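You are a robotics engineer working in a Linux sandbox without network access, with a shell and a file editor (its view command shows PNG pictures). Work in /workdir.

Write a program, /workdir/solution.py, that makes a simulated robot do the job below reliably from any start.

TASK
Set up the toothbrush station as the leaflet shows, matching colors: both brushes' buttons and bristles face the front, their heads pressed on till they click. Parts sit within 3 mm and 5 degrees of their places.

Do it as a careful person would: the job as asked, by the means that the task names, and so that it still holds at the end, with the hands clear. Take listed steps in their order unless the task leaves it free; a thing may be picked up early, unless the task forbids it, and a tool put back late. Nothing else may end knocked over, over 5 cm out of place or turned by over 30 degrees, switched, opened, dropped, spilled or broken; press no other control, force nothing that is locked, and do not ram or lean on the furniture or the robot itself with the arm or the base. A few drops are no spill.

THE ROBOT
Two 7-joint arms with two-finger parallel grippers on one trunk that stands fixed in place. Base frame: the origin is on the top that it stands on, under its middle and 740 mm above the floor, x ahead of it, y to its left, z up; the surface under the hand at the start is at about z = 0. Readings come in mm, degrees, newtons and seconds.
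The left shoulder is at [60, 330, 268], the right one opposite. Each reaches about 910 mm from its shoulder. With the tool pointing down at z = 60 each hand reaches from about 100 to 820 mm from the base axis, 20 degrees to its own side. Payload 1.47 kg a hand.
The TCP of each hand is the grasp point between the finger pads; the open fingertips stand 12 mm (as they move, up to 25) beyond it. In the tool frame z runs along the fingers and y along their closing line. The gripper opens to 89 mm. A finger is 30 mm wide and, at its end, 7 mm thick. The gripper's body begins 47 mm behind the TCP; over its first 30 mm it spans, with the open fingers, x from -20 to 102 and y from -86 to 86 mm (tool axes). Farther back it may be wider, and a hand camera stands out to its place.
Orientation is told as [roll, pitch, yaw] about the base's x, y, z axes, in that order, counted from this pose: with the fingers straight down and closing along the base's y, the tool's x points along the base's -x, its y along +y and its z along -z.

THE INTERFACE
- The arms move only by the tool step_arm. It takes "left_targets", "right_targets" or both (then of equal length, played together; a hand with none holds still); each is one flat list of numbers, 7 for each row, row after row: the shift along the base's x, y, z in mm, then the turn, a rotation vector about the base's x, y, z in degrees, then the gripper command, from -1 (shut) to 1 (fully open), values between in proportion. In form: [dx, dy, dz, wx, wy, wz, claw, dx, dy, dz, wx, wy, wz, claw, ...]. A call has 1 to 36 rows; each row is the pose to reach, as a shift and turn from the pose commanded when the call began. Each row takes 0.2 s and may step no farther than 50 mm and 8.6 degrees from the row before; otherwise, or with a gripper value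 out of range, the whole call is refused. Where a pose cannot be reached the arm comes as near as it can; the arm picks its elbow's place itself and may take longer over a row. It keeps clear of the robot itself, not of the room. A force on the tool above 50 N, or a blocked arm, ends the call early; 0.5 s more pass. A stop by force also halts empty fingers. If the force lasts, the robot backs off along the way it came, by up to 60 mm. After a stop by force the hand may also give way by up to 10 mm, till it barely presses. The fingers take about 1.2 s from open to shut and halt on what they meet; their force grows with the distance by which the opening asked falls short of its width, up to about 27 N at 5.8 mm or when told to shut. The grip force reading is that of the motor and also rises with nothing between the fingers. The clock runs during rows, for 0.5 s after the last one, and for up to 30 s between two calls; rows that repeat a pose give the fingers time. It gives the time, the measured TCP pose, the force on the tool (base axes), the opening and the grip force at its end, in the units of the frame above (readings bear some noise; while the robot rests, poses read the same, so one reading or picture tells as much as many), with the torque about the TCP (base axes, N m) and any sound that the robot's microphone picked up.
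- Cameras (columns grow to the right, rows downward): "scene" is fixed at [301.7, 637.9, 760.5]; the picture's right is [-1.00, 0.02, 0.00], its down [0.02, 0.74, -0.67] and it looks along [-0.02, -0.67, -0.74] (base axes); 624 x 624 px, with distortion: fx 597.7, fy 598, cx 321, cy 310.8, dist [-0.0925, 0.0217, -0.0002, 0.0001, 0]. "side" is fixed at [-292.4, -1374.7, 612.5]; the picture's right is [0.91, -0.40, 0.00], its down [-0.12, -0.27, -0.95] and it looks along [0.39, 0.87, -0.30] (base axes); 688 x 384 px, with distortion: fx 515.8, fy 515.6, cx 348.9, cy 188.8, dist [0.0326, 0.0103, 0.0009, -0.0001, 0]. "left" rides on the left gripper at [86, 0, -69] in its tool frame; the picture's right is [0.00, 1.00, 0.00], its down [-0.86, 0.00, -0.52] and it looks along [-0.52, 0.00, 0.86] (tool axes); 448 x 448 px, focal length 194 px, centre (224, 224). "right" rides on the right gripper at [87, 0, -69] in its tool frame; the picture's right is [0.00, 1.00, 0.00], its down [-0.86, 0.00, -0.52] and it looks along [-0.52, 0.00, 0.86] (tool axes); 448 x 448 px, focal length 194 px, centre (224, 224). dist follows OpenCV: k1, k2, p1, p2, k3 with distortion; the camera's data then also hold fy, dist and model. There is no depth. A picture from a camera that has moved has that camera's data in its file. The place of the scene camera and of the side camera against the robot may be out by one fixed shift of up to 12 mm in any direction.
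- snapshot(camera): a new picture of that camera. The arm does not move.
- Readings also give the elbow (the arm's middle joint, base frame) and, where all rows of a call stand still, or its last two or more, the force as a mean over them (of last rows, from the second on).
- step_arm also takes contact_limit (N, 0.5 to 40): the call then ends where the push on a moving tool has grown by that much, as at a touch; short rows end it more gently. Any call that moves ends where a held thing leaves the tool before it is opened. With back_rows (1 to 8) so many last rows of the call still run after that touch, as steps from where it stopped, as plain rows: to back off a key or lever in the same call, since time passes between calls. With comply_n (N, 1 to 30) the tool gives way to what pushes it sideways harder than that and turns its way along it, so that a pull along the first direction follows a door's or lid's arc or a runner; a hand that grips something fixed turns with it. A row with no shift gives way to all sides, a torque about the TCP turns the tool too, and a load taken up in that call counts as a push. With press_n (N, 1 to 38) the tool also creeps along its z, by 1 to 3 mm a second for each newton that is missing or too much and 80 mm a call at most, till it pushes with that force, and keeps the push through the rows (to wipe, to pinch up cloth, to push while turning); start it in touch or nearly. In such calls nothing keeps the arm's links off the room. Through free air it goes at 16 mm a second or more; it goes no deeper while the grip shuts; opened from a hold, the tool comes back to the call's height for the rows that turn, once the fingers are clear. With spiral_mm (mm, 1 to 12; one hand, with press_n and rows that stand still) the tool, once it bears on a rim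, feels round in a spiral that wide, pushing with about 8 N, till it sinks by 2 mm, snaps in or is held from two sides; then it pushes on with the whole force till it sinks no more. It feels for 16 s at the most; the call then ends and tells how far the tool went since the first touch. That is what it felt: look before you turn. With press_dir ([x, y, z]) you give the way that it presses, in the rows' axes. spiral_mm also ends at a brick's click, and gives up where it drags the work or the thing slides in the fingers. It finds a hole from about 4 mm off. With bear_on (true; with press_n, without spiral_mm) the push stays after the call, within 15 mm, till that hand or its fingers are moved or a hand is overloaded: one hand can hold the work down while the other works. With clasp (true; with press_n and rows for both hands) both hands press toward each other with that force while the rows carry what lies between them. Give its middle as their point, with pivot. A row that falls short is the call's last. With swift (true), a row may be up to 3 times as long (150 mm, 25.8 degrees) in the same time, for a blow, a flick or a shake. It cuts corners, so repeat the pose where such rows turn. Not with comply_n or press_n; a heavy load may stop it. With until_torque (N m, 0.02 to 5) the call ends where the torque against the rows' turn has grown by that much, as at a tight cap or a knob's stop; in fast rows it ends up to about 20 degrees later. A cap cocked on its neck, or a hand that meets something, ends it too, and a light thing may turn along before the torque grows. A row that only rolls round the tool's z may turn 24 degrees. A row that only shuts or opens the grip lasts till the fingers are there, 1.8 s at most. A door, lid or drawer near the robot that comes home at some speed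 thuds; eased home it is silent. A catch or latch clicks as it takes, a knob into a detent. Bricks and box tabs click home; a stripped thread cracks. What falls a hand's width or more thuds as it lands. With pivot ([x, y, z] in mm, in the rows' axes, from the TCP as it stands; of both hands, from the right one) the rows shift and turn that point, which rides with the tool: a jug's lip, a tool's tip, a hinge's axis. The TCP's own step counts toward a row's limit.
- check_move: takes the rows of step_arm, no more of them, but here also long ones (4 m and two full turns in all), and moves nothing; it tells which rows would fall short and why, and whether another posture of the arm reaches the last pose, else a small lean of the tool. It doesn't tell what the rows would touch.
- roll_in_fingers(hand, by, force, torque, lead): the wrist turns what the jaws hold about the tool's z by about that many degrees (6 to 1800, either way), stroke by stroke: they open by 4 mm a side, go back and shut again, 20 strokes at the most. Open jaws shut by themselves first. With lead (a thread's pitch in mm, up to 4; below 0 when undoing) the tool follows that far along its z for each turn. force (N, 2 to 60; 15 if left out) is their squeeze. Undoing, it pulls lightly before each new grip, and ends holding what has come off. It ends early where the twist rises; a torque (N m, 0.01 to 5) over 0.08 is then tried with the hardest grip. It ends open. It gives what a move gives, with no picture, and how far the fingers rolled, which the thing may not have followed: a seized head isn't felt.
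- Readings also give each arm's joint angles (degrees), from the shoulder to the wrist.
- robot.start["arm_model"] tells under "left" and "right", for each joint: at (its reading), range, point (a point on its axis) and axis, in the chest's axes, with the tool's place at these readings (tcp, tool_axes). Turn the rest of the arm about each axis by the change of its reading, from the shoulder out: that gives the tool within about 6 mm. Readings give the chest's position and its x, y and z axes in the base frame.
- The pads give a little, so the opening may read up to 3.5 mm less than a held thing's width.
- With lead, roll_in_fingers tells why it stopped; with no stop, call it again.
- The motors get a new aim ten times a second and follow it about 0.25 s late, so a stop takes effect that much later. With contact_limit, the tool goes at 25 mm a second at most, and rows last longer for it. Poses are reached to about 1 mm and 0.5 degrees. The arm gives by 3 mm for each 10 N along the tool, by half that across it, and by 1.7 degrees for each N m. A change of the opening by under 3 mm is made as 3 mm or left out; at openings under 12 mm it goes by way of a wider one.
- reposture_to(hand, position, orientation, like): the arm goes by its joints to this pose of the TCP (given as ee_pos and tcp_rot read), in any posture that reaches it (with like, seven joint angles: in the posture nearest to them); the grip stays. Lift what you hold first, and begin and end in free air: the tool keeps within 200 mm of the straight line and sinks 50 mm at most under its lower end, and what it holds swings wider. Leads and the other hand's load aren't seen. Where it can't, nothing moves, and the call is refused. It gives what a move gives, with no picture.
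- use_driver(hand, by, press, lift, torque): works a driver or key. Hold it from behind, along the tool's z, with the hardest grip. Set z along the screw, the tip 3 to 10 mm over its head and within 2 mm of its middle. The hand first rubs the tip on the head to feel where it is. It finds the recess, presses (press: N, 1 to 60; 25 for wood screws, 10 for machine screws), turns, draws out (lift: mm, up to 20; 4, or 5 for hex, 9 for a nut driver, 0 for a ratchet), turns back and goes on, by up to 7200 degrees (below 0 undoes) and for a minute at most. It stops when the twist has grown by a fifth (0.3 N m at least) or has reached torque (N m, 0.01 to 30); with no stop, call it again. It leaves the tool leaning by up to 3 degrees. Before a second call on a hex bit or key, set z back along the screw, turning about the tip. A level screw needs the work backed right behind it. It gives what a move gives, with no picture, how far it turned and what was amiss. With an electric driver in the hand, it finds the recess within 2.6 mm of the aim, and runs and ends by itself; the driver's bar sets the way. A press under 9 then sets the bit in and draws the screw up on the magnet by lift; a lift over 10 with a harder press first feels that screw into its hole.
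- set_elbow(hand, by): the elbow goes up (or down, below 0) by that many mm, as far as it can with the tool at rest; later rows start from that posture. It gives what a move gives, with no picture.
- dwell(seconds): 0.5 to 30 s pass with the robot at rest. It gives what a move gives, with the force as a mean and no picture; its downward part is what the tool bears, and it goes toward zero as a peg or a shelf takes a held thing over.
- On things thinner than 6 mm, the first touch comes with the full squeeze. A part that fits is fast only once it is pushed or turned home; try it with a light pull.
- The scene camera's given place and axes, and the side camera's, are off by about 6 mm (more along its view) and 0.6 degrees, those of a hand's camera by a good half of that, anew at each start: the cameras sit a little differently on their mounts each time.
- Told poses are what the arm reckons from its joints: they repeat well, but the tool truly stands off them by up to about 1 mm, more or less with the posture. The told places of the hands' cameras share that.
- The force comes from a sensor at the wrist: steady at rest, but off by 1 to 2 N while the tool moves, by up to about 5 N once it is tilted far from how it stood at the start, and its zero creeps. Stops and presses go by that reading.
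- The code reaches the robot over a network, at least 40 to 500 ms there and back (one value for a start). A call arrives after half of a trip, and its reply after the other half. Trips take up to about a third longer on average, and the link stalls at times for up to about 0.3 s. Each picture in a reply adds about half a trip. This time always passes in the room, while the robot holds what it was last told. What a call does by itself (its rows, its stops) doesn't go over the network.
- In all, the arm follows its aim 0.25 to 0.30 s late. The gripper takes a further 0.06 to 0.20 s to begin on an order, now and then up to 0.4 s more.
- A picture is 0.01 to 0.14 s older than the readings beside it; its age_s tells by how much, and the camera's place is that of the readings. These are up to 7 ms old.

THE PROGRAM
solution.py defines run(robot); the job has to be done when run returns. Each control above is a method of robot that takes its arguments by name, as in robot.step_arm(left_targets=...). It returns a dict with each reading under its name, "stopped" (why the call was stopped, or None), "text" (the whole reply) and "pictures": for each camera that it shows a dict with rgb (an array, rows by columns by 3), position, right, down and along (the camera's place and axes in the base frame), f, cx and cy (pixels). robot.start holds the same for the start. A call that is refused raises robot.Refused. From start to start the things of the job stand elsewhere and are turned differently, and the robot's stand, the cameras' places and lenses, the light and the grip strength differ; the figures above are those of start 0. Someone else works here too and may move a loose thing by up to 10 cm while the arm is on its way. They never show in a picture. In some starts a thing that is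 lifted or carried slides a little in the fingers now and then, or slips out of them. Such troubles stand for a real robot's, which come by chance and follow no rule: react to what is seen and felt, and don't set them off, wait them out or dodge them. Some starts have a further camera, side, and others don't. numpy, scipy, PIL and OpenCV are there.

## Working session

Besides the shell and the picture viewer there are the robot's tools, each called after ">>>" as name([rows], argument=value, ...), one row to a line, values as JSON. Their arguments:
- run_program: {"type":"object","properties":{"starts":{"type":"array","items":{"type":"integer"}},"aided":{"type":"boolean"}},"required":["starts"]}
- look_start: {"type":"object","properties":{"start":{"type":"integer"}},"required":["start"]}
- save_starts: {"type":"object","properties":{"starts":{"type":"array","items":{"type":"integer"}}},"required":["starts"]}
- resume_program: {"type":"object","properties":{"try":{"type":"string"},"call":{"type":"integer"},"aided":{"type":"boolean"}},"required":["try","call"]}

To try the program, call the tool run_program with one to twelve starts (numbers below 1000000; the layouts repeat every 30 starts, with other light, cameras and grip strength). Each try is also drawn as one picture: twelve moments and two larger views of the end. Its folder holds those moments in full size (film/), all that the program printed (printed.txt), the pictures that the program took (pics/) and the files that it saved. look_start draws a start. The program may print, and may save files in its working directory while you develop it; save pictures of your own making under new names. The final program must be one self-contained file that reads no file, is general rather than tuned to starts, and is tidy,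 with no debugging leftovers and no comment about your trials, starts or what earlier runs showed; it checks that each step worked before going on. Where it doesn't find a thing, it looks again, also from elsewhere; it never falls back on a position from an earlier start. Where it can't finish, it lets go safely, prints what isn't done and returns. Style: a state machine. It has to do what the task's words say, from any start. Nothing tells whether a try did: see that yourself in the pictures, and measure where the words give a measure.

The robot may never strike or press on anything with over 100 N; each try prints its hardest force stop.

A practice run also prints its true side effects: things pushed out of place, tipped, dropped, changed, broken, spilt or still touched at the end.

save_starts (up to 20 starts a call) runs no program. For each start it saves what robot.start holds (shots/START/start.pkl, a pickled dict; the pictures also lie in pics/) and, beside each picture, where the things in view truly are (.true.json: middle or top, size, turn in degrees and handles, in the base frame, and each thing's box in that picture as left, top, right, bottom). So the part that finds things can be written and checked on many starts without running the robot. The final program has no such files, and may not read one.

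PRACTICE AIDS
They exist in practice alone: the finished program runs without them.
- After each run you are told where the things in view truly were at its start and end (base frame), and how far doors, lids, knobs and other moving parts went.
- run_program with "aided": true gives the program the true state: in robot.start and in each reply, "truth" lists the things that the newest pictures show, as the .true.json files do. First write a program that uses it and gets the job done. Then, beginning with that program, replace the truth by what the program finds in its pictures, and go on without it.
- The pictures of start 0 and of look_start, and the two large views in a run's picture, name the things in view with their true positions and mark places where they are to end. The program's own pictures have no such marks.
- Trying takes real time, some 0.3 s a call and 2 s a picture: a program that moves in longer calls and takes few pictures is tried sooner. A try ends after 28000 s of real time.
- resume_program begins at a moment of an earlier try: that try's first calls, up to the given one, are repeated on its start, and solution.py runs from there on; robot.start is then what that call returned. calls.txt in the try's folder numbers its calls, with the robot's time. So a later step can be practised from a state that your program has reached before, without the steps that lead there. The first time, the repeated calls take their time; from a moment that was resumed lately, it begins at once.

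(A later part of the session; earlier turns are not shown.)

```bash
cd /workdir; cat > summ.py <<'E'
import json,glob,sys,pickle
from collections import defaultdict
by=defaultdict(dict)
for s in range(30):
    for f in glob.glob(f'shots/{s}/pics/*.true.json'):
        for t in json.load(open(f))['things']:
            by[t['name']][s]=t
for n,d in by.items():
    print(n)
    for s,t in sorted(d.items()):
        print('  ',s,t['centre'],t['size'],t['yaw'],t['tilt'],t['foot_top_z'],{k:v for k,v in t.items() if k not in('name','centre','size','yaw','tilt','foot_top_z','box')})
E
python3 summ.py | head -330; python3 -c "
import pickle
s=pickle.load(open('shots/0/start.pkl','rb'))
for k,v in s.items():
    if k!='pictures': print(k,v)
print(s['pictures'].keys(), s['pictures']['left'].keys())
"
```

```text
blue toothbrush handle
   0 [378.0, 240.0, 91.0] [28.0, 28.0, 165.0] -70.0 0 [8.0, 173.0] {}
   1 [428.0, 240.0, 91.0] [28.0, 28.0, 165.0] -70.0 0 [8.0, 173.0] {}
   2 [428.0, 240.0, 91.0] [28.0, 28.0, 165.0] -70.0 0 [8.0, 173.0] {}
   3 [428.0, 290.0, 91.0] [28.0, 28.0, 165.0] -70.0 0 [8.0, 173.0] {}
   4 [428.0, 290.0, 91.0] [28.0, 28.0, 165.0] -70.0 0 [8.0, 173.0] {}
   5 [428.0, 190.0, 91.0] [28.0, 28.0, 165.0] -70.0 0 [8.0, 173.0] {}
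   6 [428.0, 240.0, 91.0] [28.0, 28.0, 165.0] -70.0 0 [8.0, 173.0] {}
   7 [378.0, 290.0, 91.0] [28.0, 28.0, 165.0] -70.0 0 [8.0, 173.0] {}
   8 [428.0, 190.0, 91.0] [28.0, 28.0, 165.0] -70.0 0 [8.0, 173.0] {}
   9 [428.0, 340.0, 91.0] [28.0, 28.0, 165.0] -70.0 0 [8.0, 173.0] {}
   10 [378.0, 290.0, 91.0] [28.0, 28.0, 165.0] -70.0 0 [8.0, 173.0] {}
   11 [428.0, 340.0, 91.0] [28.0, 28.0, 165.0] -70.0 0 [8.0, 173.0] {}
   12 [428.0, 340.0, 91.0] [28.0, 28.0, 165.0] -70.0 0 [8.0, 173.0] {}
   13 [428.0, 340.0, 91.0] [28.0, 28.0, 165.0] -70.0 0 [8.0, 173.0] {}
   14 [428.0, 240.0, 91.0] [28.0, 28.0, 165.0] -70.0 0 [8.0, 173.0] {}
   15 [378.0, 290.0, 91.0] [28.0, 28.0, 165.0] -70.0 0 [8.0, 173.0] {}
   16 [428.0, 190.0, 91.0] [28.0, 28.0, 165.0] -70.0 0 [8.0, 173.0] {}
   17 [378.0, 290.0, 91.0] [28.0, 28.0, 165.0] -70.0 0 [8.0, 173.0] {}
   18 [428.0, 240.0, 91.0] [28.0, 28.0, 165.0] -70.0 0 [8.0, 173.0] {}
   19 [378.0, 290.0, 91.0] [28.0, 28.0, 165.0] -70.0 0 [8.0, 173.0] {}
   20 [428.0, 340.0, 91.0] [28.0, 28.0, 165.0] -70.0 0 [8.0, 173.0] {}
   21 [428.0, 190.0, 91.0] [28.0, 28.0, 165.0] -70.0 0 [8.0, 173.0] {}
   22 [378.0, 290.0, 91.0] [28.0, 28.0, 165.0] -70.0 0 [8.0, 173.0] {}
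   23 [428.0, 240.0, 91.0] [28.0, 28.0, 165.0] -70.0 0 [8.0, 173.0] {}
   24 [428.0, 340.0, 91.0] [28.0, 28.0, 165.0] -70.0 0 [8.0, 173.0] {}
   25 [428.0, 240.0, 91.0] [28.0, 28.0, 165.0] -70.0 0 [8.0, 173.0] {}
   26 [428.0, 190.0, 91.0] [28.0, 28.0, 165.0] -70.0 0 [8.0, 173.0] {}
   27 [428.0, 240.0, 91.0] [28.0, 28.0, 165.0] -70.0 0 [8.0, 173.0] {}
   28 [428.0, 240.0, 91.0] [28.0, 28.0, 165.0] -70.0 0 [8.0, 173.0] {}
   29 [428.0, 240.0, 91.0] [28.0, 28.0, 165.0] -70.0 0 [8.0, 173.0] {}
pink toothbrush handle
   0 [378.0, 160.0, 91.0] [28.0, 28.0, 165.0] -115.0 0 [8.0, 174.0] {}
   1 [428.0, 160.0, 91.0] [28.0, 28.0, 165.0] -115.0 0 [8.0, 174.0] {}
   2 [428.0, 160.0, 91.0] [28.0, 28.0, 165.0] -115.0 0 [8.0, 173.0] {}
   3 [428.0, 210.0, 91.0] [28.0, 28.0, 165.0] -115.0 0 [8.0, 174.0] {}
   4 [428.0, 210.0, 91.0] [28.0, 28.0, 165.0] -115.0 0 [8.0, 173.0] {}
   5 [428.0, 110.0, 91.0] [28.0, 28.0, 165.0] -115.0 0 [8.0, 174.0] {}
   6 [428.0, 160.0, 91.0] [28.0, 28.0, 165.0] -115.0 0 [8.0, 173.0] {}
   7 [378.0, 210.0, 91.0] [28.0, 28.0, 165.0] -115.0 0 [8.0, 174.0] {}
   8 [428.0, 110.0, 91.0] [28.0, 28.0, 165.0] -115.0 0 [8.0, 174.0] {}
   9 [428.0, 260.0, 91.0] [28.0, 28.0, 165.0] -115.0 0 [8.0, 173.0] {}
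   10 [378.0, 210.0, 91.0] [28.0, 28.0, 165.0] -115.0 0 [8.0, 173.0] {}
   11 [428.0, 260.0, 91.0] [28.0, 28.0, 165.0] -115.0 0 [8.0, 173.0] {}
   12 [428.0, 260.0, 91.0] [28.0, 28.0, 165.0] -115.0 0 [8.0, 173.0] {}
   13 [428.0, 260.0, 91.0] [28.0, 28.0, 165.0] -115.0 0 [8.0, 173.0] {}
   14 [428.0, 160.0, 91.0] [28.0, 28.0, 165.0] -115.0 0 [8.0, 173.0] {}
   15 [378.0, 210.0, 91.0] [28.0, 28.0, 165.0] -115.0 0 [8.0, 173.0] {}
   16 [428.0, 110.0, 91.0] [28.0, 28.0, 165.0] -115.0 0 [8.0, 173.0] {}
   17 [378.0, 210.0, 91.0] [28.0, 28.0, 165.0] -115.0 0 [8.0, 173.0] {}
   18 [428.0, 160.0, 91.0] [28.0, 28.0, 165.0] -115.0 0 [8.0, 174.0] {}
   19 [378.0, 210.0, 91.0] [28.0, 28.0, 165.0] -115.0 0 [8.0, 174.0] {}
   20 [428.0, 260.0, 91.0] [28.0, 28.0, 165.0] -115.0 0 [8.0, 174.0] {}
   21 [428.0, 110.0, 91.0] [28.0, 28.0, 165.0] -115.0 0 [8.0, 174.0] {}
   22 [378.0, 210.0, 91.0] [28.0, 28.0, 165.0] -115.0 0 [8.0, 174.0] {}
   23 [428.0, 160.0, 91.0] [28.0, 28.0, 165.0] -115.0 0 [8.0, 174.0] {}
   24 [428.0, 260.0, 91.0] [28.0, 28.0, 165.0] -115.0 0 [8.0, 174.0] {}
   25 [428.0, 160.0, 91.0] [28.0, 28.0, 165.0] -115.0 0 [8.0, 174.0] {}
   26 [428.0, 110.0, 91.0] [28.0, 28.0, 165.0] -115.0 0 [8.0, 174.0] {}
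   27 [428.0, 160.0, 91.0] [28.0, 28.0, 165.0] -115.0 0 [8.0, 174.0] {}
   28 [428.0, 160.0, 91.0] [28.0, 28.0, 165.0] -115.0 0 [8.0, 173.0] {}
   29 [428.0, 160.0, 91.0] [28.0, 28.0, 165.0] -115.0 0 [8.0, 174.0] {}
green brush head
   0 [306.0, -230.0, 48.0] [14.0, 18.0, 78.0] -90.0 0 [9.0, 87.0] {}
   1 [356.0, -230.0, 48.0] [14.0, 18.0, 78.0] -90.0 0 [9.0, 87.0] {}
   2 [356.0, -230.0, 48.0] [14.0, 18.0, 78.0] -90.0 0 [9.0, 87.0] {}
   3 [356.0, -180.0, 48.0] [14.0, 18.0, 78.0] -90.0 0 [9.0, 87.0] {}
   4 [356.0, -180.0, 48.0] [14.0, 18.0, 78.0] -90.0 0 [9.0, 87.0] {}
   5 [356.0, -280.0, 48.0] [14.0, 18.0, 78.0] -90.0 0 [9.0, 87.0] {}
   6 [356.0, -230.0, 48.0] [14.0, 18.0, 78.0] -90.0 0 [9.0, 87.0] {}
   7 [306.0, -180.0, 48.0] [14.0, 18.0, 78.0] -90.0 0 [9.0, 87.0] {}
   8 [356.0, -280.0, 48.0] [14.0, 18.0, 78.0] -90.0 0 [9.0, 87.0] {}
   9 [356.0, -130.0, 48.0] [14.0, 18.0, 78.0] -90.0 0 [9.0, 87.0] {}
   10 [306.0, -180.0, 48.0] [14.0, 18.0, 78.0] -90.0 0 [9.0, 87.0] {}
   11 [356.0, -130.0, 48.0] [14.0, 18.0, 78.0] -90.0 0 [9.0, 87.0] {}
   12 [356.0, -130.0, 48.0] [14.0, 18.0, 78.0] -90.0 0 [9.0, 87.0] {}
   13 [356.0, -130.0, 48.0] [14.0, 18.0, 78.0] -90.0 0 [9.0, 87.0] {}
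   14 [356.0, -230.0, 48.0] [14.0, 18.0, 78.0] -90.0 0 [9.0, 87.0] {}
   15 [306.0, -180.0, 48.0] [14.0, 18.0, 78.0] -90.0 0 [9.0, 87.0] {}
   16 [356.0, -280.0, 48.0] [14.0, 18.0, 78.0] -90.0 0 [9.0, 87.0] {}
   17 [306.0, -180.0, 48.0] [14.0, 18.0, 78.0] -90.0 0 [9.0, 87.0] {}
   18 [356.0, -230.0, 48.0] [14.0, 18.0, 78.0] -90.0 0 [9.0, 87.0] {}
   19 [306.0, -180.0, 48.0] [14.0, 18.0, 78.0] -90.0 0 [9.0, 87.0] {}
   20 [356.0, -130.0, 48.0] [14.0, 18.0, 78.0] -90.0 0 [9.0, 87.0] {}
   21 [356.0, -280.0, 48.0] [14.0, 18.0, 78.0] -90.0 0 [9.0, 87.0] {}
   22 [306.0, -180.0, 48.0] [14.0, 18.0, 78.0] -90.0 0 [9.0, 87.0] {}
   23 [356.0, -230.0, 48.0] [14.0, 18.0, 78.0] -90.0 0 [9.0, 87.0] {}
   24 [356.0, -130.0, 48.0] [14.0, 18.0, 78.0] -90.0 0 [9.0, 87.0] {}
   25 [356.0, -230.0, 48.0] [14.0, 18.0, 78.0] -90.0 0 [9.0, 87.0] {}
   26 [356.0, -280.0, 48.0] [14.0, 18.0, 78.0] -90.0 0 [9.0, 87.0] {}
   27 [356.0, -230.0, 48.0] [14.0, 18.0, 78.0] -90.0 0 [9.0, 87.0] {}
   28 [356.0, -230.0, 48.0] [14.0, 18.0, 78.0] -90.0 0 [9.0, 87.0] {}
   29 [356.0, -230.0, 48.0] [14.0, 18.0, 78.0] -90.0 0 [9.0, 87.0] {}
yellow brush head
   0 [226.0, -230.0, 48.0] [14.0, 18.0, 78.0] -90.0 0 [9.0, 87.0] {}
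   1 [276.0, -230.0, 48.0] [14.0, 18.0, 78.0] -90.0 0 [9.0, 87.0] {}
   2 [276.0, -230.0, 48.0] [14.0, 18.0, 78.0] -90.0 0 [9.0, 87.0] {}
   3 [276.0, -180.0, 48.0] [14.0, 18.0, 78.0] -90.0 0 [9.0, 87.0] {}
   4 [276.0, -180.0, 48.0] [14.0, 18.0, 78.0] -90.0 0 [9.0, 87.0] {}
   5 [276.0, -280.0, 48.0] [14.0, 18.0, 78.0] -90.0 0 [9.0, 87.0] {}
   6 [276.0, -230.0, 48.0] [14.0, 18.0, 78.0] -90.0 0 [9.0, 87.0] {}
   7 [226.0, -180.0, 48.0] [14.0, 18.0, 78.0] -90.0 0 [9.0, 87.0] {}
   8 [276.0, -280.0, 48.0] [14.0, 18.0, 78.0] -90.0 0 [9.0, 87.0] {}
   9 [276.0, -130.0, 48.0] [14.0, 18.0, 78.0] -90.0 0 [9.0, 87.0] {}
   10 [226.0, -180.0, 48.0] [14.0, 18.0, 78.0] -90.0 0 [9.0, 87.0] {}
   11 [276.0, -130.0, 48.0] [14.0, 18.0, 78.0] -90.0 0 [9.0, 87.0] {}
   12 [276.0, -130.0, 48.0] [14.0, 18.0, 78.0] -90.0 0 [9.0, 87.0] {}
   13 [276.0, -130.0, 48.0] [14.0, 18.0, 78.0] -90.0 0 [9.0, 87.0] {}
   14 [276.0, -230.0, 48.0] [14.0, 18.0, 78.0] -90.0 0 [9.0, 87.0] {}
   15 [226.0, -180.0, 48.0] [14.0, 18.0, 78.0] -90.0 0 [9.0, 87.0] {}
   16 [276.0, -280.0, 48.0] [14.0, 18.0, 78.0] -90.0 0 [9.0, 87.0] {}
   17 [226.0, -180.0, 48.0] [14.0, 18.0, 78.0] -90.0 0 [9.0, 87.0] {}
   18 [276.0, -230.0, 48.0] [14.0, 18.0, 78.0] -90.0 0 [9.0, 87.0] {}
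   19 [226.0, -180.0, 48.0] [14.0, 18.0, 78.0] -90.0 0 [9.0, 87.0] {}
   20 [276.0, -130.0, 48.0] [14.0, 18.0, 78.0] -90.0 0 [9.0, 87.0] {}
   21 [276.0, -280.0, 48.0] [14.0, 18.0, 78.0] -90.0 0 [9.0, 87.0] {}
   22 [226.0, -180.0, 48.0] [14.0, 18.0, 78.0] -90.0 0 [9.0, 87.0] {}
   23 [276.0, -230.0, 48.0] [14.0, 18.0, 78.0] -90.0 0 [9.0, 87.0] {}
   24 [276.0, -130.0, 48.0] [14.0, 18.0, 78.0] -90.0 0 [9.0, 87.0] {}
   25 [276.0, -230.0, 48.0] [14.0, 18.0, 78.0] -90.0 0 [9.0, 87.0] {}
   26 [276.0, -280.0, 48.0] [14.0, 18.0, 78.0] -90.0 0 [9.0, 87.0] {}
   27 [276.0, -230.0, 48.0] [14.0, 18.0, 78.0] -90.0 0 [9.0, 87.0] {}
   28 [276.0, -230.0, 48.0] [14.0, 18.0, 78.0] -90.0 0 [9.0, 87.0] {}
   29 [276.0, -230.0, 48.0] [14.0, 18.0, 78.0] -90.0 0 [9.0, 87.0] {}
brush head cover
   0 [414.0, -267.0, 64.0] [58.0, 58.0, 110.0] 28.0 0 [9.0, 120.0] {}
   1 [410.0, -352.0, 65.0] [58.0, 58.0, 110.0] -148.0 0 [10.0, 120.0] {}
   2 [399.0, -256.0, 64.0] [58.0, 58.0, 110.0] -80.0 0 [9.0, 119.0] {}
   3 [452.0, -190.0, 64.0] [58.0, 58.0, 110.0] 45.0 0 [9.0, 119.0] {}
   4 [407.0, -296.0, 64.0] [58.0, 58.0, 110.0] -109.0 0 [9.0, 120.0] {}
   5 [415.0, -263.0, 64.0] [58.0, 58.0, 110.0] -117.0 0 [9.0, 119.0] {}
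   6 [401.0, -264.0, 64.0] [58.0, 58.0, 110.0] -34.0 0 [9.0, 119.0] {}
   7 [401.0, -257.0, 65.0] [58.0, 58.0, 110.0] -130.0 0 [9.0, 120.0] {}
   8 [477.0, -197.0, 64.0] [58.0, 58.0, 110.0] -178.0 0 [9.0, 119.0] {}
   9 [435.0, -128.0, 64.0] [58.0, 58.0, 110.0] 100.0 0 [9.0, 119.0] {}
   10 [371.0, -292.0, 64.0] [58.0, 58.0, 110.0] -21.0 0 [9.0, 119.0] {}
   11 [457.0, -147.0, 64.0] [58.0, 58.0, 110.0] 16.0 0 [9.0, 119.0] {}
   12 [469.0, -172.0, 64.0] [58.0, 58.0, 110.0] -19.0 0 [9.0, 119.0] {}
   13 [450.0, -143.0, 64.0] [58.0, 58.0, 110.0] -56.0 0 [9.0, 119.0] {}
   14 [412.0, -348.0, 64.0] [58.0, 58.0, 110.0] -32.0 0 [9.0, 119.0] {}
   15 [461.0, -261.0, 64.0] [58.0, 58.0, 110.0] -20.0 0 [9.0, 119.0] {}
   16 [443.0, -274.0, 64.0] [58.0, 58.0, 110.0] -29.0 0 [9.0, 119.0] {}
   17 [357.0, -283.0, 64.0] [58.0, 58.0, 110.0] 46.0 0 [9.0, 119.0] {}
   18 [460.0, -288.0, 64.0] [58.0, 58.0, 110.0] -16.0 0 [9.0, 120.0] {}
   19 [360.0, -156.0, 64.0] [58.0, 58.0, 110.0] 87.0 0 [9.0, 119.0] {}
   20 [397.0, -156.0, 64.0] [58.0, 58.0, 110.0] 103.0 0 [9.0, 119.0] {}
   21 [467.0, -271.0, 64.0] [58.0, 58.0, 110.0] 51.0 0 [9.0, 119.0] {}
   22 [397.0, -183.0, 64.0] [58.0, 58.0, 110.0] 33.0 0 [9.0, 119.0] {}
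   23 [439.0, -336.0, 65.0] [58.0, 58.0, 110.0] 46.0 0 [10.0, 120.0] {}
   24 [489.0, -226.0, 65.0] [58.0, 58.0, 110.0] 117.0 0 [9.0, 120.0] {}
   25 [466.0, -278.0, 64.0] [58.0, 58.0, 110.0] 7.0 0 [9.0, 120.0] {}
   26 [425.0, -387.0, 65.0] [58.0, 58.0, 110.0] 179.0 0 [10.0, 120.0] {}
   27 [392.0, -328.0, 65.0] [58.0, 58.0, 110.0] -174.0 0 [10.0, 120.0] {}
   28 [457.0, -325.0, 64.0] [58.0, 58.0, 110.0] -140.0 0 [9.0, 119.0] {}
   29 [423.0, -342.0, 65.0] [58.0, 58.0, 110.0] -127.0 0 [10.0, 120.0] {}
upturned gargle cup
   0 [231.0, 343.0, 48.0] [56.0, 56.0, 80.0] 135.0 0 [8.0, 88.0] {}
   1 [267.0, 310.0, 48.0] [56.0, 56.0, 80.0] -34.0 0 [8.0, 88.0] {}
   2 [202.0, 256.0, 48.0] [56.0, 56.0, 80.0] 160.0 0 [8.0, 88.0] {}
   3 [212.0, 331.0, 48.0] [56.0, 56.0, 80.0] 147.0 0 [8.0, 88.0] {}
   4 [272.0, 334.0, 48.0] [56.0, 56.0, 80.0] 139.0 0 [8.0, 88.0] {}
   5 [277.0, 248.0, 48.0] [56.0, 56.0, 80.0] -126.0 0 [8.0, 88.0] {}
   6 [184.0, 227.0, 46.0] [56.0, 56.0, 80.0] -179.0 15 [0.0, 92.0] {}
   7 [267.0, 408.0, 48.0] [56.0, 56.0, 80.0] 121.0 0 [8.0, 88.0] {}
   8 [249.0, 214.0, 48.0] [56.0, 56.0, 80.0] -66.0 0 [8.0, 88.0] {}
   9 [215.0, 349.0, 48.0] [56.0, 56.0, 80.0] -37.0 0 [8.0, 88.0] {}
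   10 [198.0, 338.0, 48.0] [56.0, 56.0, 80.0] 38.0 0 [8.0, 88.0] {}
   11 [311.0, 389.0, 48.0] [56.0, 56.0, 80.0] 78.0 0 [8.0, 88.0] {}
   12 [244.0, 342.0, 48.0] [56.0, 56.0, 80.0] -39.0 0 [8.0, 88.0] {}
   13 [297.0, 433.0, 48.0] [56.0, 56.0, 80.0] -86.0 0 [8.0, 88.0] {}
   14 [227.0, 337.0, 48.0] [56.0, 56.0, 80.0] -125.0 0 [8.0, 88.0] {}
   15 [176.0, 308.0, 48.0] [56.0, 56.0, 80.0] 16.0 0 [8.0, 88.0] {}
   16 [223.0, 265.0, 48.0] [56.0, 56.0, 80.0] 69.0 0 [8.0, 88.0] {}
   17 [161.0, 284.0, 48.0] [56.0, 56.0, 80.0] -99.0 0 [8.0, 88.0] {}
   18 [141.0, 234.0, 28.0] [56.0, 56.0, 80.0] -92.0 92 [-2.0, 57.0] {}
   19 [255.0, 341.0, 48.0] [56.0, 56.0, 80.0] -180.0 0 [8.0, 88.0] {}
   20 [313.0, 416.0, 48.0] [56.0, 56.0, 80.0] 32.0 0 [8.0, 88.0] {}
   21 [212.0, 247.0, 48.0] [56.0, 56.0, 80.0] -163.0 0 [8.0, 88.0] {}
   22 [190.0, 380.0, 48.0] [56.0, 56.0, 80.0] 38.0 0 [8.0, 88.0] {}
   23 [300.0, 311.0, 48.0] [56.0, 56.0, 80.0] -116.0 0 [8.0, 88.0] {}
   24 [266.0, 442.0, 48.0] [56.0, 56.0, 80.0] 119.0 0 [8.0, 88.0] {}
   25 [278.0, 334.0, 48.0] [56.0, 56.0, 80.0] 89.0 0 [8.0, 88.0] {}
   26 [267.0, 301.0, 48.0] [56.0, 56.0, 80.0] -134.0 0 [8.0, 88.0] {}
   27 [241.0, 326.0, 48.0] [56.0, 56.0, 80.0] 28.0 0 [8.0, 88.0] {}
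   28 [310.0, 259.0, 48.0] [56.0, 56.0, 80.0] -131.0 0 [8.0, 88.0] {}
   29 [277.0, 333.0, 48.0] [56.0, 56.0, 80.0] 132.0 0 [8.0, 88.0] {}
sand timer
   0 [444.0, 287.0, 48.0] [22.0, 22.0, 80.0] 100.0 0 [8.0, 88.0] {}
   1 [337.0, 133.0, 49.0] [22.0, 22.0, 80.0] 174.0 0 [9.0, 89.0] {}
   2 [479.0, 208.0, 48.0] [22.0, 22.0, 80.0] 91.0 0 [8.0, 88.0] {}
   3 [432.0, 345.0, 48.0] [22.0, 22.0, 80.0] 69.0 0 [8.0, 88.0] {}
   4 [478.0, -18.0, 49.0] [22.0, 22.0, 80.0] -55.0 0 [9.0, 89.0] {}
   5 [355.0, 118.0, 48.0] [22.0, 22.0, 80.0] 99.0 0 [8.0, 88.0] {}
   6 [467.0, 213.0, 48.0] [22.0, 22.0, 80.0] -66.0 0 [8.0, 88.0] {}
   7 [405.0, 294.0, 48.0] [22.0, 22.0, 80.0] -133.0 0 [8.0, 88.0] {}
   8 [464.0, 141.0, 48.0] [22.0, 22.0, 80.0] -94.0 0 [8.0, 88.0] {}
   9 [359.0, 241.0, 48.0] [22.0, 22.0, 80.0] -108.0 0 [8.0, 88.0] {}
   10 [311.0, 193.0, 48.0] [22.0, 22.0, 80.0] -152.0 0 [8.0, 88.0] {}
   11 [496.0, 131.0, 49.0] [22.0, 22.0, 80.0] -74.0 0 [8.0, 89.0] {}
   12 [460.0, 20.0, 49.0] [22.0, 22.0, 80.0] 142.0 0 [9.0, 89.0] {}
   13 [334.0, 305.0, 48.0] [22.0, 22.0, 80.0] 152.0 0 [8.0, 88.0] {}
   14 [491.0, -11.0, 49.0] [22.0, 22.0, 80.0] 63.0 0 [9.0, 89.0] {}
   15 [431.0, 303.0, 48.0] [22.0, 22.0, 80.0] -11.0 0 [8.0, 88.0] {}
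   16 [347.0, 181.0, 48.0] [22.0, 22.0, 80.0] -165.0 0 [8.0, 88.0] {}
   17 [415.0, 91.0, 49.0] [22.0, 22.0, 80.0] 34.0 0 [9.0, 89.0] {}
   18 [336.0, 251.0, 48.0] [22.0, 22.0, 80.0] 46.0 0 [8.0, 88.0] {}
   19 [312.0, 276.0, 48.0] [22.0, 22.0, 80.0] -16.0 0 [8.0, 88.0] {}
   20 [502.0, 304.0, 48.0] [22.0, 22.0, 80.0] -38.0 0 [8.0, 88.0] {}
   21 [484.0, -131.0, 49.0] [22.0, 22.0, 80.0] -138.0 0 [9.0, 89.0] {}
   22 [415.0, 79.0, 49.0] [22.0, 22.0, 80.0] -55.0 0 [9.0, 89.0] {}
   23 [454.0, 238.0, 48.0] [22.0, 22.0, 80.0] -60.0 0 [8.0, 88.0] {}
   24 [453.0, 307.0, 48.0] [22.0, 22.0, 80.0] -117.0 0 [8.0, 88.0] {}
   25 [469.0, 206.0, 48.0] [22.0, 22.0, 80.0] 50.0 0 [8.0, 88.0] {}
   26 [336.0, 223.0, 48.0] [22.0, 22.0, 80.0] -78.0 0 [8.0, 88.0] {}
   27 [456.0, 199.0, 48.0] [22.0, 22.0, 80.0] 120.0 0 [8.0, 88.0] {}
   28 [460.0, 47.0, 49.0] [22.0, 22.0, 80.0] 151.0 0 [9.0, 89.0] {}
   29 [466.0, 14.0, 49.0] [22.0, 22.0, 80.0] -153.0 0 [9.0, 89.0] {}
drip drawer
   0 [138.0, 132.0, 17.0] [100.0, 96.0, 19.0] 140.0 7 [0.0, 34.0] {}
   1 [195.0, 191.0, 18.0] [100.0, 96.0, 19.0] -31.0 8 [-1.0, 36.0] {}
   2 [252.0, 135.0, 18.0] [100.0, 96.0, 19.0] -90.0 0 [8.0, 27.0] {}
   3 [220.0, 189.0, 18.0] [100.0, 96.0, 19.0] -61.0 0 [8.0, 28.0] {}
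   4 [231.0, 190.0, 18.0] [100.0, 96.0, 19.0] 137.0 0 [8.0, 28.0] {}
   5 [168.0, 108.0, 15.0] [100.0, 96.0, 19.0] 121.0 5 [0.0, 31.0] {}
   6 [199.0, 88.0, 18.0] [100.0, 96.0, 19.0] 83.0 0 [8.0, 28.0] {}
   7 [165.0, 133.0, 18.0] [100.0, 96.0, 19.0] 125.0 0 [8.0, 28.0] {}
   8 [158.0, 109.0, 14.0] [100.0, 96.0, 19.0] 102.0 6 [0.0, 28.0] {}
   9 [252.0, 235.0, 18.0] [100.0, 96.0, 19.0] -90.0 0 [8.0, 27.0] {}
   10 [139.0, 170.0, 17.0] [100.0, 96.0, 19.0] 60.0 7 [0.0, 34.0] {}
   11 [187.0, 247.0, 16.0] [100.0, 96.0, 19.0] -17.0 7 [-1.0, 34.0] {}
   12 [190.0, 229.0, 17.0] [100.0, 96.0, 19.0] -76.0 9 [-2.0, 35.0] {}
   13 [228.0, 233.0, 18.0] [100.0, 96.0, 19.0] -109.0 0 [8.0, 27.0] {}
   14 [166.0, 174.0, 15.0] [100.0, 96.0, 19.0] -47.0 6 [-1.0, 31.0] {}
   15 [182.0, 158.0, 18.0] [100.0, 96.0, 19.0] -38.0 0 [8.0, 27.0] {}
   16 [171.0, 123.0, 15.0] [100.0, 96.0, 19.0] -95.0 6 [0.0, 30.0] {}
   17 [202.0, 185.0, 18.0] [100.0, 96.0, 19.0] -90.0 0 [8.0, 27.0] {}
   18 [221.0, 103.0, 18.0] [100.0, 96.0, 19.0] 83.0 0 [8.0, 28.0] {}
   19 [199.0, 192.0, 18.0] [100.0, 96.0, 19.0] 172.0 0 [8.0, 28.0] {}
   20 [211.0, 209.0, 18.0] [100.0, 96.0, 19.0] -51.0 0 [8.0, 28.0] {}
   21 [193.0, 98.0, 17.0] [100.0, 96.0, 19.0] -61.0 9 [-3.0, 38.0] {}
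   22 [121.0, 194.0, 15.0] [100.0, 96.0, 19.0] 29.0 5 [0.0, 31.0] {}
   23 [177.0, 134.0, 16.0] [100.0, 96.0, 19.0] -1.0 7 [0.0, 31.0] {}
   24 [218.0, 235.0, 18.0] [100.0, 96.0, 19.0] 146.0 0 [8.0, 28.0] {}
   25 [159.0, 155.0, 15.0] [100.0, 96.0, 19.0] -19.0 5 [-1.0, 30.0] {}
   26 [244.0, 145.0, 18.0] [100.0, 96.0, 19.0] 178.0 0 [8.0, 28.0] {}
   27 [186.0, 171.0, 16.0] [100.0, 96.0, 19.0] -36.0 7 [-1.0, 34.0] {}
   28 [192.0, 200.0, 17.0] [100.0, 96.0, 19.0] 35.0 7 [-1.0, 35.0] {}
   29 [166.0, 194.0, 15.0] [100.0, 96.0, 19.0] 48.0 5 [0.0, 31.0] {}
blue brush head
   0 [226.0, -299.0, 49.0] [14.0, 18.0, 78.0] -110.0 0 [9.0, 88.0] {}
   1 [276.0, -299.0, 49.0] [14.0, 18.0, 78.0] -110.0 0 [9.0, 88.0] {}
   2 [276.0, -299.0, 48.0] [14.0, 18.0, 78.0] -110.0 0 [9.0, 87.0] {}
   3 [276.0, -249.0, 49.0] [14.0, 18.0, 78.0] -110.0 0 [9.0, 88.0] {}
   4 [276.0, -249.0, 48.0] [14.0, 18.0, 78.0] -110.0 0 [9.0, 87.0] {}
   5 [276.0, -349.0, 49.0] [14.0, 18.0, 78.0] -110.0 0 [9.0, 88.0] {}
   6 [276.0, -299.0, 48.0] [14.0, 18.0, 78.0] -110.0 0 [9.0, 87.0] {}
   7 [226.0, -249.0, 49.0] [14.0, 18.0, 78.0] -110.0 0 [9.0, 88.0] {}
   8 [276.0, -349.0, 48.0] [14.0, 18.0, 78.0] -110.0 0 [9.0, 88.0] {}
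   9 [276.0, -199.0, 48.0] [14.0, 18.0, 78.0] -110.0 0 [9.0, 87.0] {}
   10 [226.0, -249.0, 48.0] [14.0, 18.0, 78.0] -110.0 0 [9.0, 87.0] {}
   11 [276.0, -199.0, 48.0] [14.0, 18.0, 78.0] -110.0 0 [9.0, 87.0] {}
   12 [276.0, -199.0, 48.0] [14.0, 18.0, 78.0] -110.0 0 [9.0, 87.0] {}
   13 [276.0, -199.0, 48.0] [14.0, 18.0, 78.0] -110.0 0 [9.0, 87.0] {}
   14 [276.0, -299.0, 48.0] [14.0, 18.0, 78.0] -110.0 0 [9.0, 87.0] {}
   15 [226.0, -249.0, 48.0] [14.0, 18.0, 78.0] -110.0 0 [9.0, 87.0] {}
   16 [276.0, -349.0, 48.0] [14.0, 18.0, 78.0] -110.0 0 [9.0, 87.0] {}
   17 [226.0, -249.0, 48.0] [14.0, 18.0, 78.0] -110.0 0 [9.0, 87.0] {}
   18 [276.0, -299.0, 49.0] [14.0, 18.0, 78.0] -110.0 0 [9.0, 88.0] {}
   19 [226.0, -249.0, 48.0] [14.0, 18.0, 78.0] -110.0 0 [9.0, 88.0] {}
   20 [276.0, -199.0, 49.0] [14.0, 18.0, 78.0] -110.0 0 [9.0, 88.0] {}
   21 [276.0, -349.0, 48.0] [14.0, 18.0, 78.0] -110.0 0 [9.0, 88.0] {}
   22 [226.0, -249.0, 49.0] [14.0, 18.0, 78.0] -110.0 0 [9.0, 88.0] {}
   23 [276.0, -299.0, 49.0] [14.0, 18.0, 78.0] -110.0 0 [9.0, 88.0] {}
   24 [276.0, -199.0, 49.0] [14.0, 18.0, 78.0] -110.0 0 [9.0, 88.0] {}
   25 [276.0, -299.0, 49.0] [14.0, 18.0, 78.0] -110.0 0 [9.0, 88.0] {}
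   26 [276.0, -349.0, 49.0] [14.0, 18.0, 78.0] -110.0 0 [9.0, 88.0] {}
   27 [276.0, -299.0, 49.0] [14.0, 18.0, 78.0] -110.0 0 [9.0, 88.0] {}
   28 [276.0, -299.0, 48.0] [14.0, 18.0, 78.0] -110.0 0 [9.0, 87.0] {}
   29 [276.0, -299.0, 49.0] [14.0, 18.0, 78.0] -110.0 0 [9.0, 88.0] {}
pink brush head
   0 [306.0, -301.0, 49.0] [14.0, 18.0, 78.0] -65.0 0 [9.0, 88.0] {}
   1 [356.0, -301.0, 49.0] [14.0, 18.0, 78.0] -65.0 0 [9.0, 88.0] {}
   2 [356.0, -301.0, 48.0] [14.0, 18.0, 78.0] -65.0 0 [9.0, 87.0] {}
   3 [356.0, -251.0, 49.0] [14.0, 18.0, 78.0] -65.0 0 [9.0, 88.0] {}
   4 [356.0, -251.0, 48.0] [14.0, 18.0, 78.0] -65.0 0 [9.0, 87.0] {}
   5 [356.0, -351.0, 49.0] [14.0, 18.0, 78.0] -65.0 0 [9.0, 88.0] {}
   6 [356.0, -301.0, 48.0] [14.0, 18.0, 78.0] -65.0 0 [9.0, 87.0] {}
   7 [306.0, -251.0, 49.0] [14.0, 18.0, 78.0] -65.0 0 [9.0, 88.0] {}
   8 [356.0, -351.0, 48.0] [14.0, 18.0, 78.0] -65.0 0 [9.0, 88.0] {}
   9 [356.0, -201.0, 48.0] [14.0, 18.0, 78.0] -65.0 0 [9.0, 87.0] {}
   10 [306.0, -251.0, 48.0] [14.0, 18.0, 78.0] -65.0 0 [9.0, 87.0] {}
   11 [356.0, -201.0, 48.0] [14.0, 18.0, 78.0] -65.0 0 [9.0, 87.0] {}
   12 [356.0, -201.0, 48.0] [14.0, 18.0, 78.0] -65.0 0 [9.0, 87.0] {}
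   13 [356.0, -201.0, 48.0] [14.0, 18.0, 78.0] -65.0 0 [9.0, 87.0] {}
   14 [356.0, -301.0, 48.0] [14.0, 18.0, 78.0] -65.0 0 [9.0, 87.0] {}
   15 [306.0, -251.0, 48.0] [14.0, 18.0, 78.0] -65.0 0 [9.0, 87.0] {}
   16 [356.0, -351.0, 48.0] [14.0, 18.0, 78.0] -65.0 0 [9.0, 87.0] {}
   17 [306.0, -251.0, 48.0] [14.0, 18.0, 78.0] -65.0 0 [9.0, 87.0] {}
   18 [356.0, -301.0, 49.0] [14.0, 18.0, 78.0] -65.0 0 [9.0, 88.0] {}
   19 [306.0, -251.0, 48.0] [14.0, 18.0, 78.0] -65.0 0 [9.0, 88.0] {}
   20 [356.0, -201.0, 49.0] [14.0, 18.0, 78.0] -65.0 0 [9.0, 88.0] {}
   21 [356.0, -351.0, 49.0] [14.0, 18.0, 78.0] -65.0 0 [9.0, 88.0] {}
   22 [306.0, -251.0, 49.0] [14.0, 18.0, 78.0] -65.0 0 [9.0, 88.0] {}
   23 [356.0, -301.0, 49.0] [14.0, 18.0, 78.0] -65.0 0 [9.0, 88.0] {}
   24 [356.0, -201.0, 49.0] [14.0, 18.0, 78.0] -65.0 0 [9.0, 88.0] {}
   25 [356.0, -301.0, 49.0] [14.0, 18.0, 78.0] -65.0 0 [9.0, 88.0] {}
   26 [356.0, -351.0, 49.0] [14.0, 18.0, 78.0] -65.0 0 [9.0, 88.0] {}
   27 [356.0, -301.0, 49.0] [14.0, 18.0, 78.0] -65.0 0 [9.0, 88.0] {}
   28 [356.0, -301.0, 48.0] [14.0, 18.0, 78.0] -65.0 0 [9.0, 87.0] {}
   29 [356.0, -301.0, 49.0] [14.0, 18.0, 78.0] -65.0 0 [9.0, 88.0] {}
toothbrush station base
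   0 [348.0, -30.0, 34.0] [260.0, 100.0, 50.0] -90.0 0 [9.0, 59.0] {}
   1 [398.0, -30.0, 34.0] [260.0, 100.0, 50.0] -90.0 0 [9.0, 59.0] {}
   2 [398.0, -30.0, 34.0] [260.0, 100.0, 50.0] -90.0 0 [8.0, 59.0] {}
   3 [398.0, 20.0, 34.0] [260.0, 100.0, 50.0] -90.0 0 [9.0, 59.0] {}
   4 [398.0, 20.0, 34.0] [260.0, 100.0, 50.0] -90.0 0 [9.0, 59.0] {}
   5 [398.0, -80.0, 34.0] [260.0, 100.0, 50.0] -90.0 0 [9.0, 59.0] {}
   6 [398.0, -30.0, 34.0] [260.0, 100.0, 50.0] -90.0 0 [8.0, 59.0] {}
   7 [348.0, 20.0, 34.0] [260.0, 100.0, 50.0] -90.0 0 [9.0, 59.0] {}
   8 [398.0, -80.0, 34.0] [260.0, 100.0, 50.0] -90.0 0 [9.0, 59.0] {}
   9 [398.0, 70.0, 34.0] [260.0, 100.0, 50.0] -90.0 0 [8.0, 59.0] {}
   10 [348.0, 20.0, 34.0] [260.0, 100.0, 50.0] -90.0 0 [8.0, 59.0] {}
   11 [398.0, 70.0, 34.0] [260.0, 100.0, 50.0] -90.0 0 [8.0, 59.0] {}
   12 [398.0, 70.0, 34.0] [260.0, 100.0, 50.0] -90.0 0 [8.0, 59.0] {}
   13 [398.0, 70.0, 34.0] [260.0, 100.0, 50.0] -90.0 0 [8.0, 59.0] {}
   14 [398.0, -30.0, 34.0] [260.0, 100.0, 50.0] -90.0 0 [8.0, 59.0] {}
   15 [348.0, 20.0, 34.0] [260.0, 100.0, 50.0] -90.0 0 [8.0, 59.0] {}
   16 [398.0, -80.0, 34.0] [260.0, 100.0, 50.0] -90.0 0 [8.0, 59.0] {}
   17 [348.0, 20.0, 34.0] [260.0, 100.0, 50.0] -90.0 0 [8.0, 59.0] {}
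   18 [398.0, -30.0, 34.0] [260.0, 100.0, 50.0] -90.0 0 [9.0, 59.0] {}
stopped None
text time_s: 0.0
left_ee_pos: [381.6, 88.9, 350.7]
left_tcp_rot: [0.1, -0.1, -0.1]
left_contact_force: [0.0, 0.0, 0.0]
left_wrist_torque: [0.0, 0.0, 0.0]
left_finger_gap: 88.8
left_finger_force: 0.1
left_joint angles: [48.1, -15.0, -9.5, 112.2, -2.6, 82.6, -140.8]
left_elbow: [49.1, 355.0, 564.0]
right_ee_pos: [327.7, -214.9, 356.1]
right_tcp_rot: [0.0, 0.0, 0.0]
right_contact_force: [0.0, 0.0, 0.0]
right_wrist_torque: [0.0, 0.0, 0.0]
right_finger_gap: 88.8
right_finger_force: 0.2
right_joint angles: [61.3, -41.1, -24.5, 127.0, -15.8, 91.4, -138.0]
right_elbow: [3.9, -478.2, 520.1]
chest position: [-0.1, 0.1, 268.1]
chest axes: [[1.0, 0.0004, 0.0], [-0.0004, 1.0, 0.0], [0.0, 0.0, 1.0]]
time_s 0.0
left_ee_pos [381.6, 88.9, 350.7]
left_tcp_rot [0.1, -0.1, -0.1]
left_contact_force [0.0, 0.0, 0.0]
left_wrist_torque [0.0, 0.0, 0.0]
left_finger_gap 88.8
left_finger_force 0.1
left_joint angles [48.1, -15.0, -9.5, 112.2, -2.6, 82.6, -140.8]
left_elbow [49.1, 355.0, 564.0]
right_ee_pos [327.7, -214.9, 356.1]
right_tcp_rot [0.0, 0.0, 0.0]
right_contact_force [0.0, 0.0, 0.0]
right_wrist_torque [0.0, 0.0, 0.0]
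right_finger_gap 88.8
right_finger_force 0.2
right_joint angles [61.3, -41.1, -24.5, 127.0, -15.8, 91.4, -138.0]
right_elbow [3.9, -478.2, 520.1]
chest position [-0.1, 0.1, 268.1]
chest axes [[1.0, 0.0004, 0.0], [-0.0004, 1.0, 0.0], [0.0, 0.0, 1.0]]
arm_model {'left': {'at': [48.13, -15.01, -9.53, 112.17, -2.6, 82.58, -140.84], 'range': [[-175.0, 175.0], [-116.0, 118.0], [-175.0, 175.0], [-3.0, 181.0], [-175.0, 175.0], [-95.0, 178.0], [-175.0, 175.0]], 'point': [[60.0, 330.0, 0.0], [60.0, 330.0, 0.0], [9.4, 386.5, 283.0], [49.2, 355.1, 296.4], [322.1, 136.5, 329.4], [322.1, 136.5, 329.4], [381.1, 88.5, 232.5]], 'axis': [[0.0, 0.0, -1.0], [0.7447, 0.6674, 0.0], [0.1728, -0.1928, -0.9659], [0.6278, 0.7772, -0.0429], [-0.7681, 0.6274, 0.128], [0.6329, 0.7743, 0.0021], [-0.0022, -0.001, 1.0]], 'slides': [False, False, False, False, False, False, False], 'tcp': [381.4, 88.6, 82.7], 'tool_axes': [[-1.0, 0.0017, -0.0022], [0.0017, 1.0, 0.001], [0.0022, 0.001, -1.0]]}, 'right': {'at': [61.33, -41.1, -24.49, 127.05, -15.84, 91.37, -138.0], 'range': [[-175.0, 175.0], [-116.0, 118.0], [-175.0, 175.0], [-3.0, 181.0], [-175.0, 175.0], [-95.0, 178.0], [-175.0, 175.0]], 'point': [[60.0, -330.0, 0.0], [60.0, -330.0, 0.0], [-32.4, -499.0, 220.8], [4.0, -477.9, 252.2], [271.2, -265.6, 334.8], [271.2, -265.6, 334.8], [327.7, -214.8, 237.8]], 'axis': [[0.0, 0.0, 1.0], [-0.8774, 0.4797, 0.0], [-0.3154, -0.5768, 0.7536], [-0.6486, 0.7107, 0.2725], [0.7429, 0.669, 0.0235], [-0.6692, 0.7431, -0.0003], [-0.0002, -0.0006, -1.0]], 'slides': [False, False, False, False, False, False, False], 'tcp': [327.7, -214.9, 88.0], 'tool_axes': [[-1.0, 0.0, 0.0002], [0.0, 1.0, -0.0006], [-0.0002, -0.0006, -1.0]]}}
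dict_keys(['scene', 'right', 'left', 'side']) dict_keys(['position', 'right', 'down', 'along', 'f', 'cx', 'cy', 'age_s', 'rgb'])Traceback (most recent call last):
  File "/workdir/summ.py", line 11, in <module>
    print('  ',s,t['centre'],t['size'],t['yaw'],t['tilt'],t['foot_top_z'],{k:v for k,v in t.items() if k not in('name','centre','size','yaw','tilt','foot_top_z','box')})
                             ~^^^^^^^^
KeyError: 'size'
```

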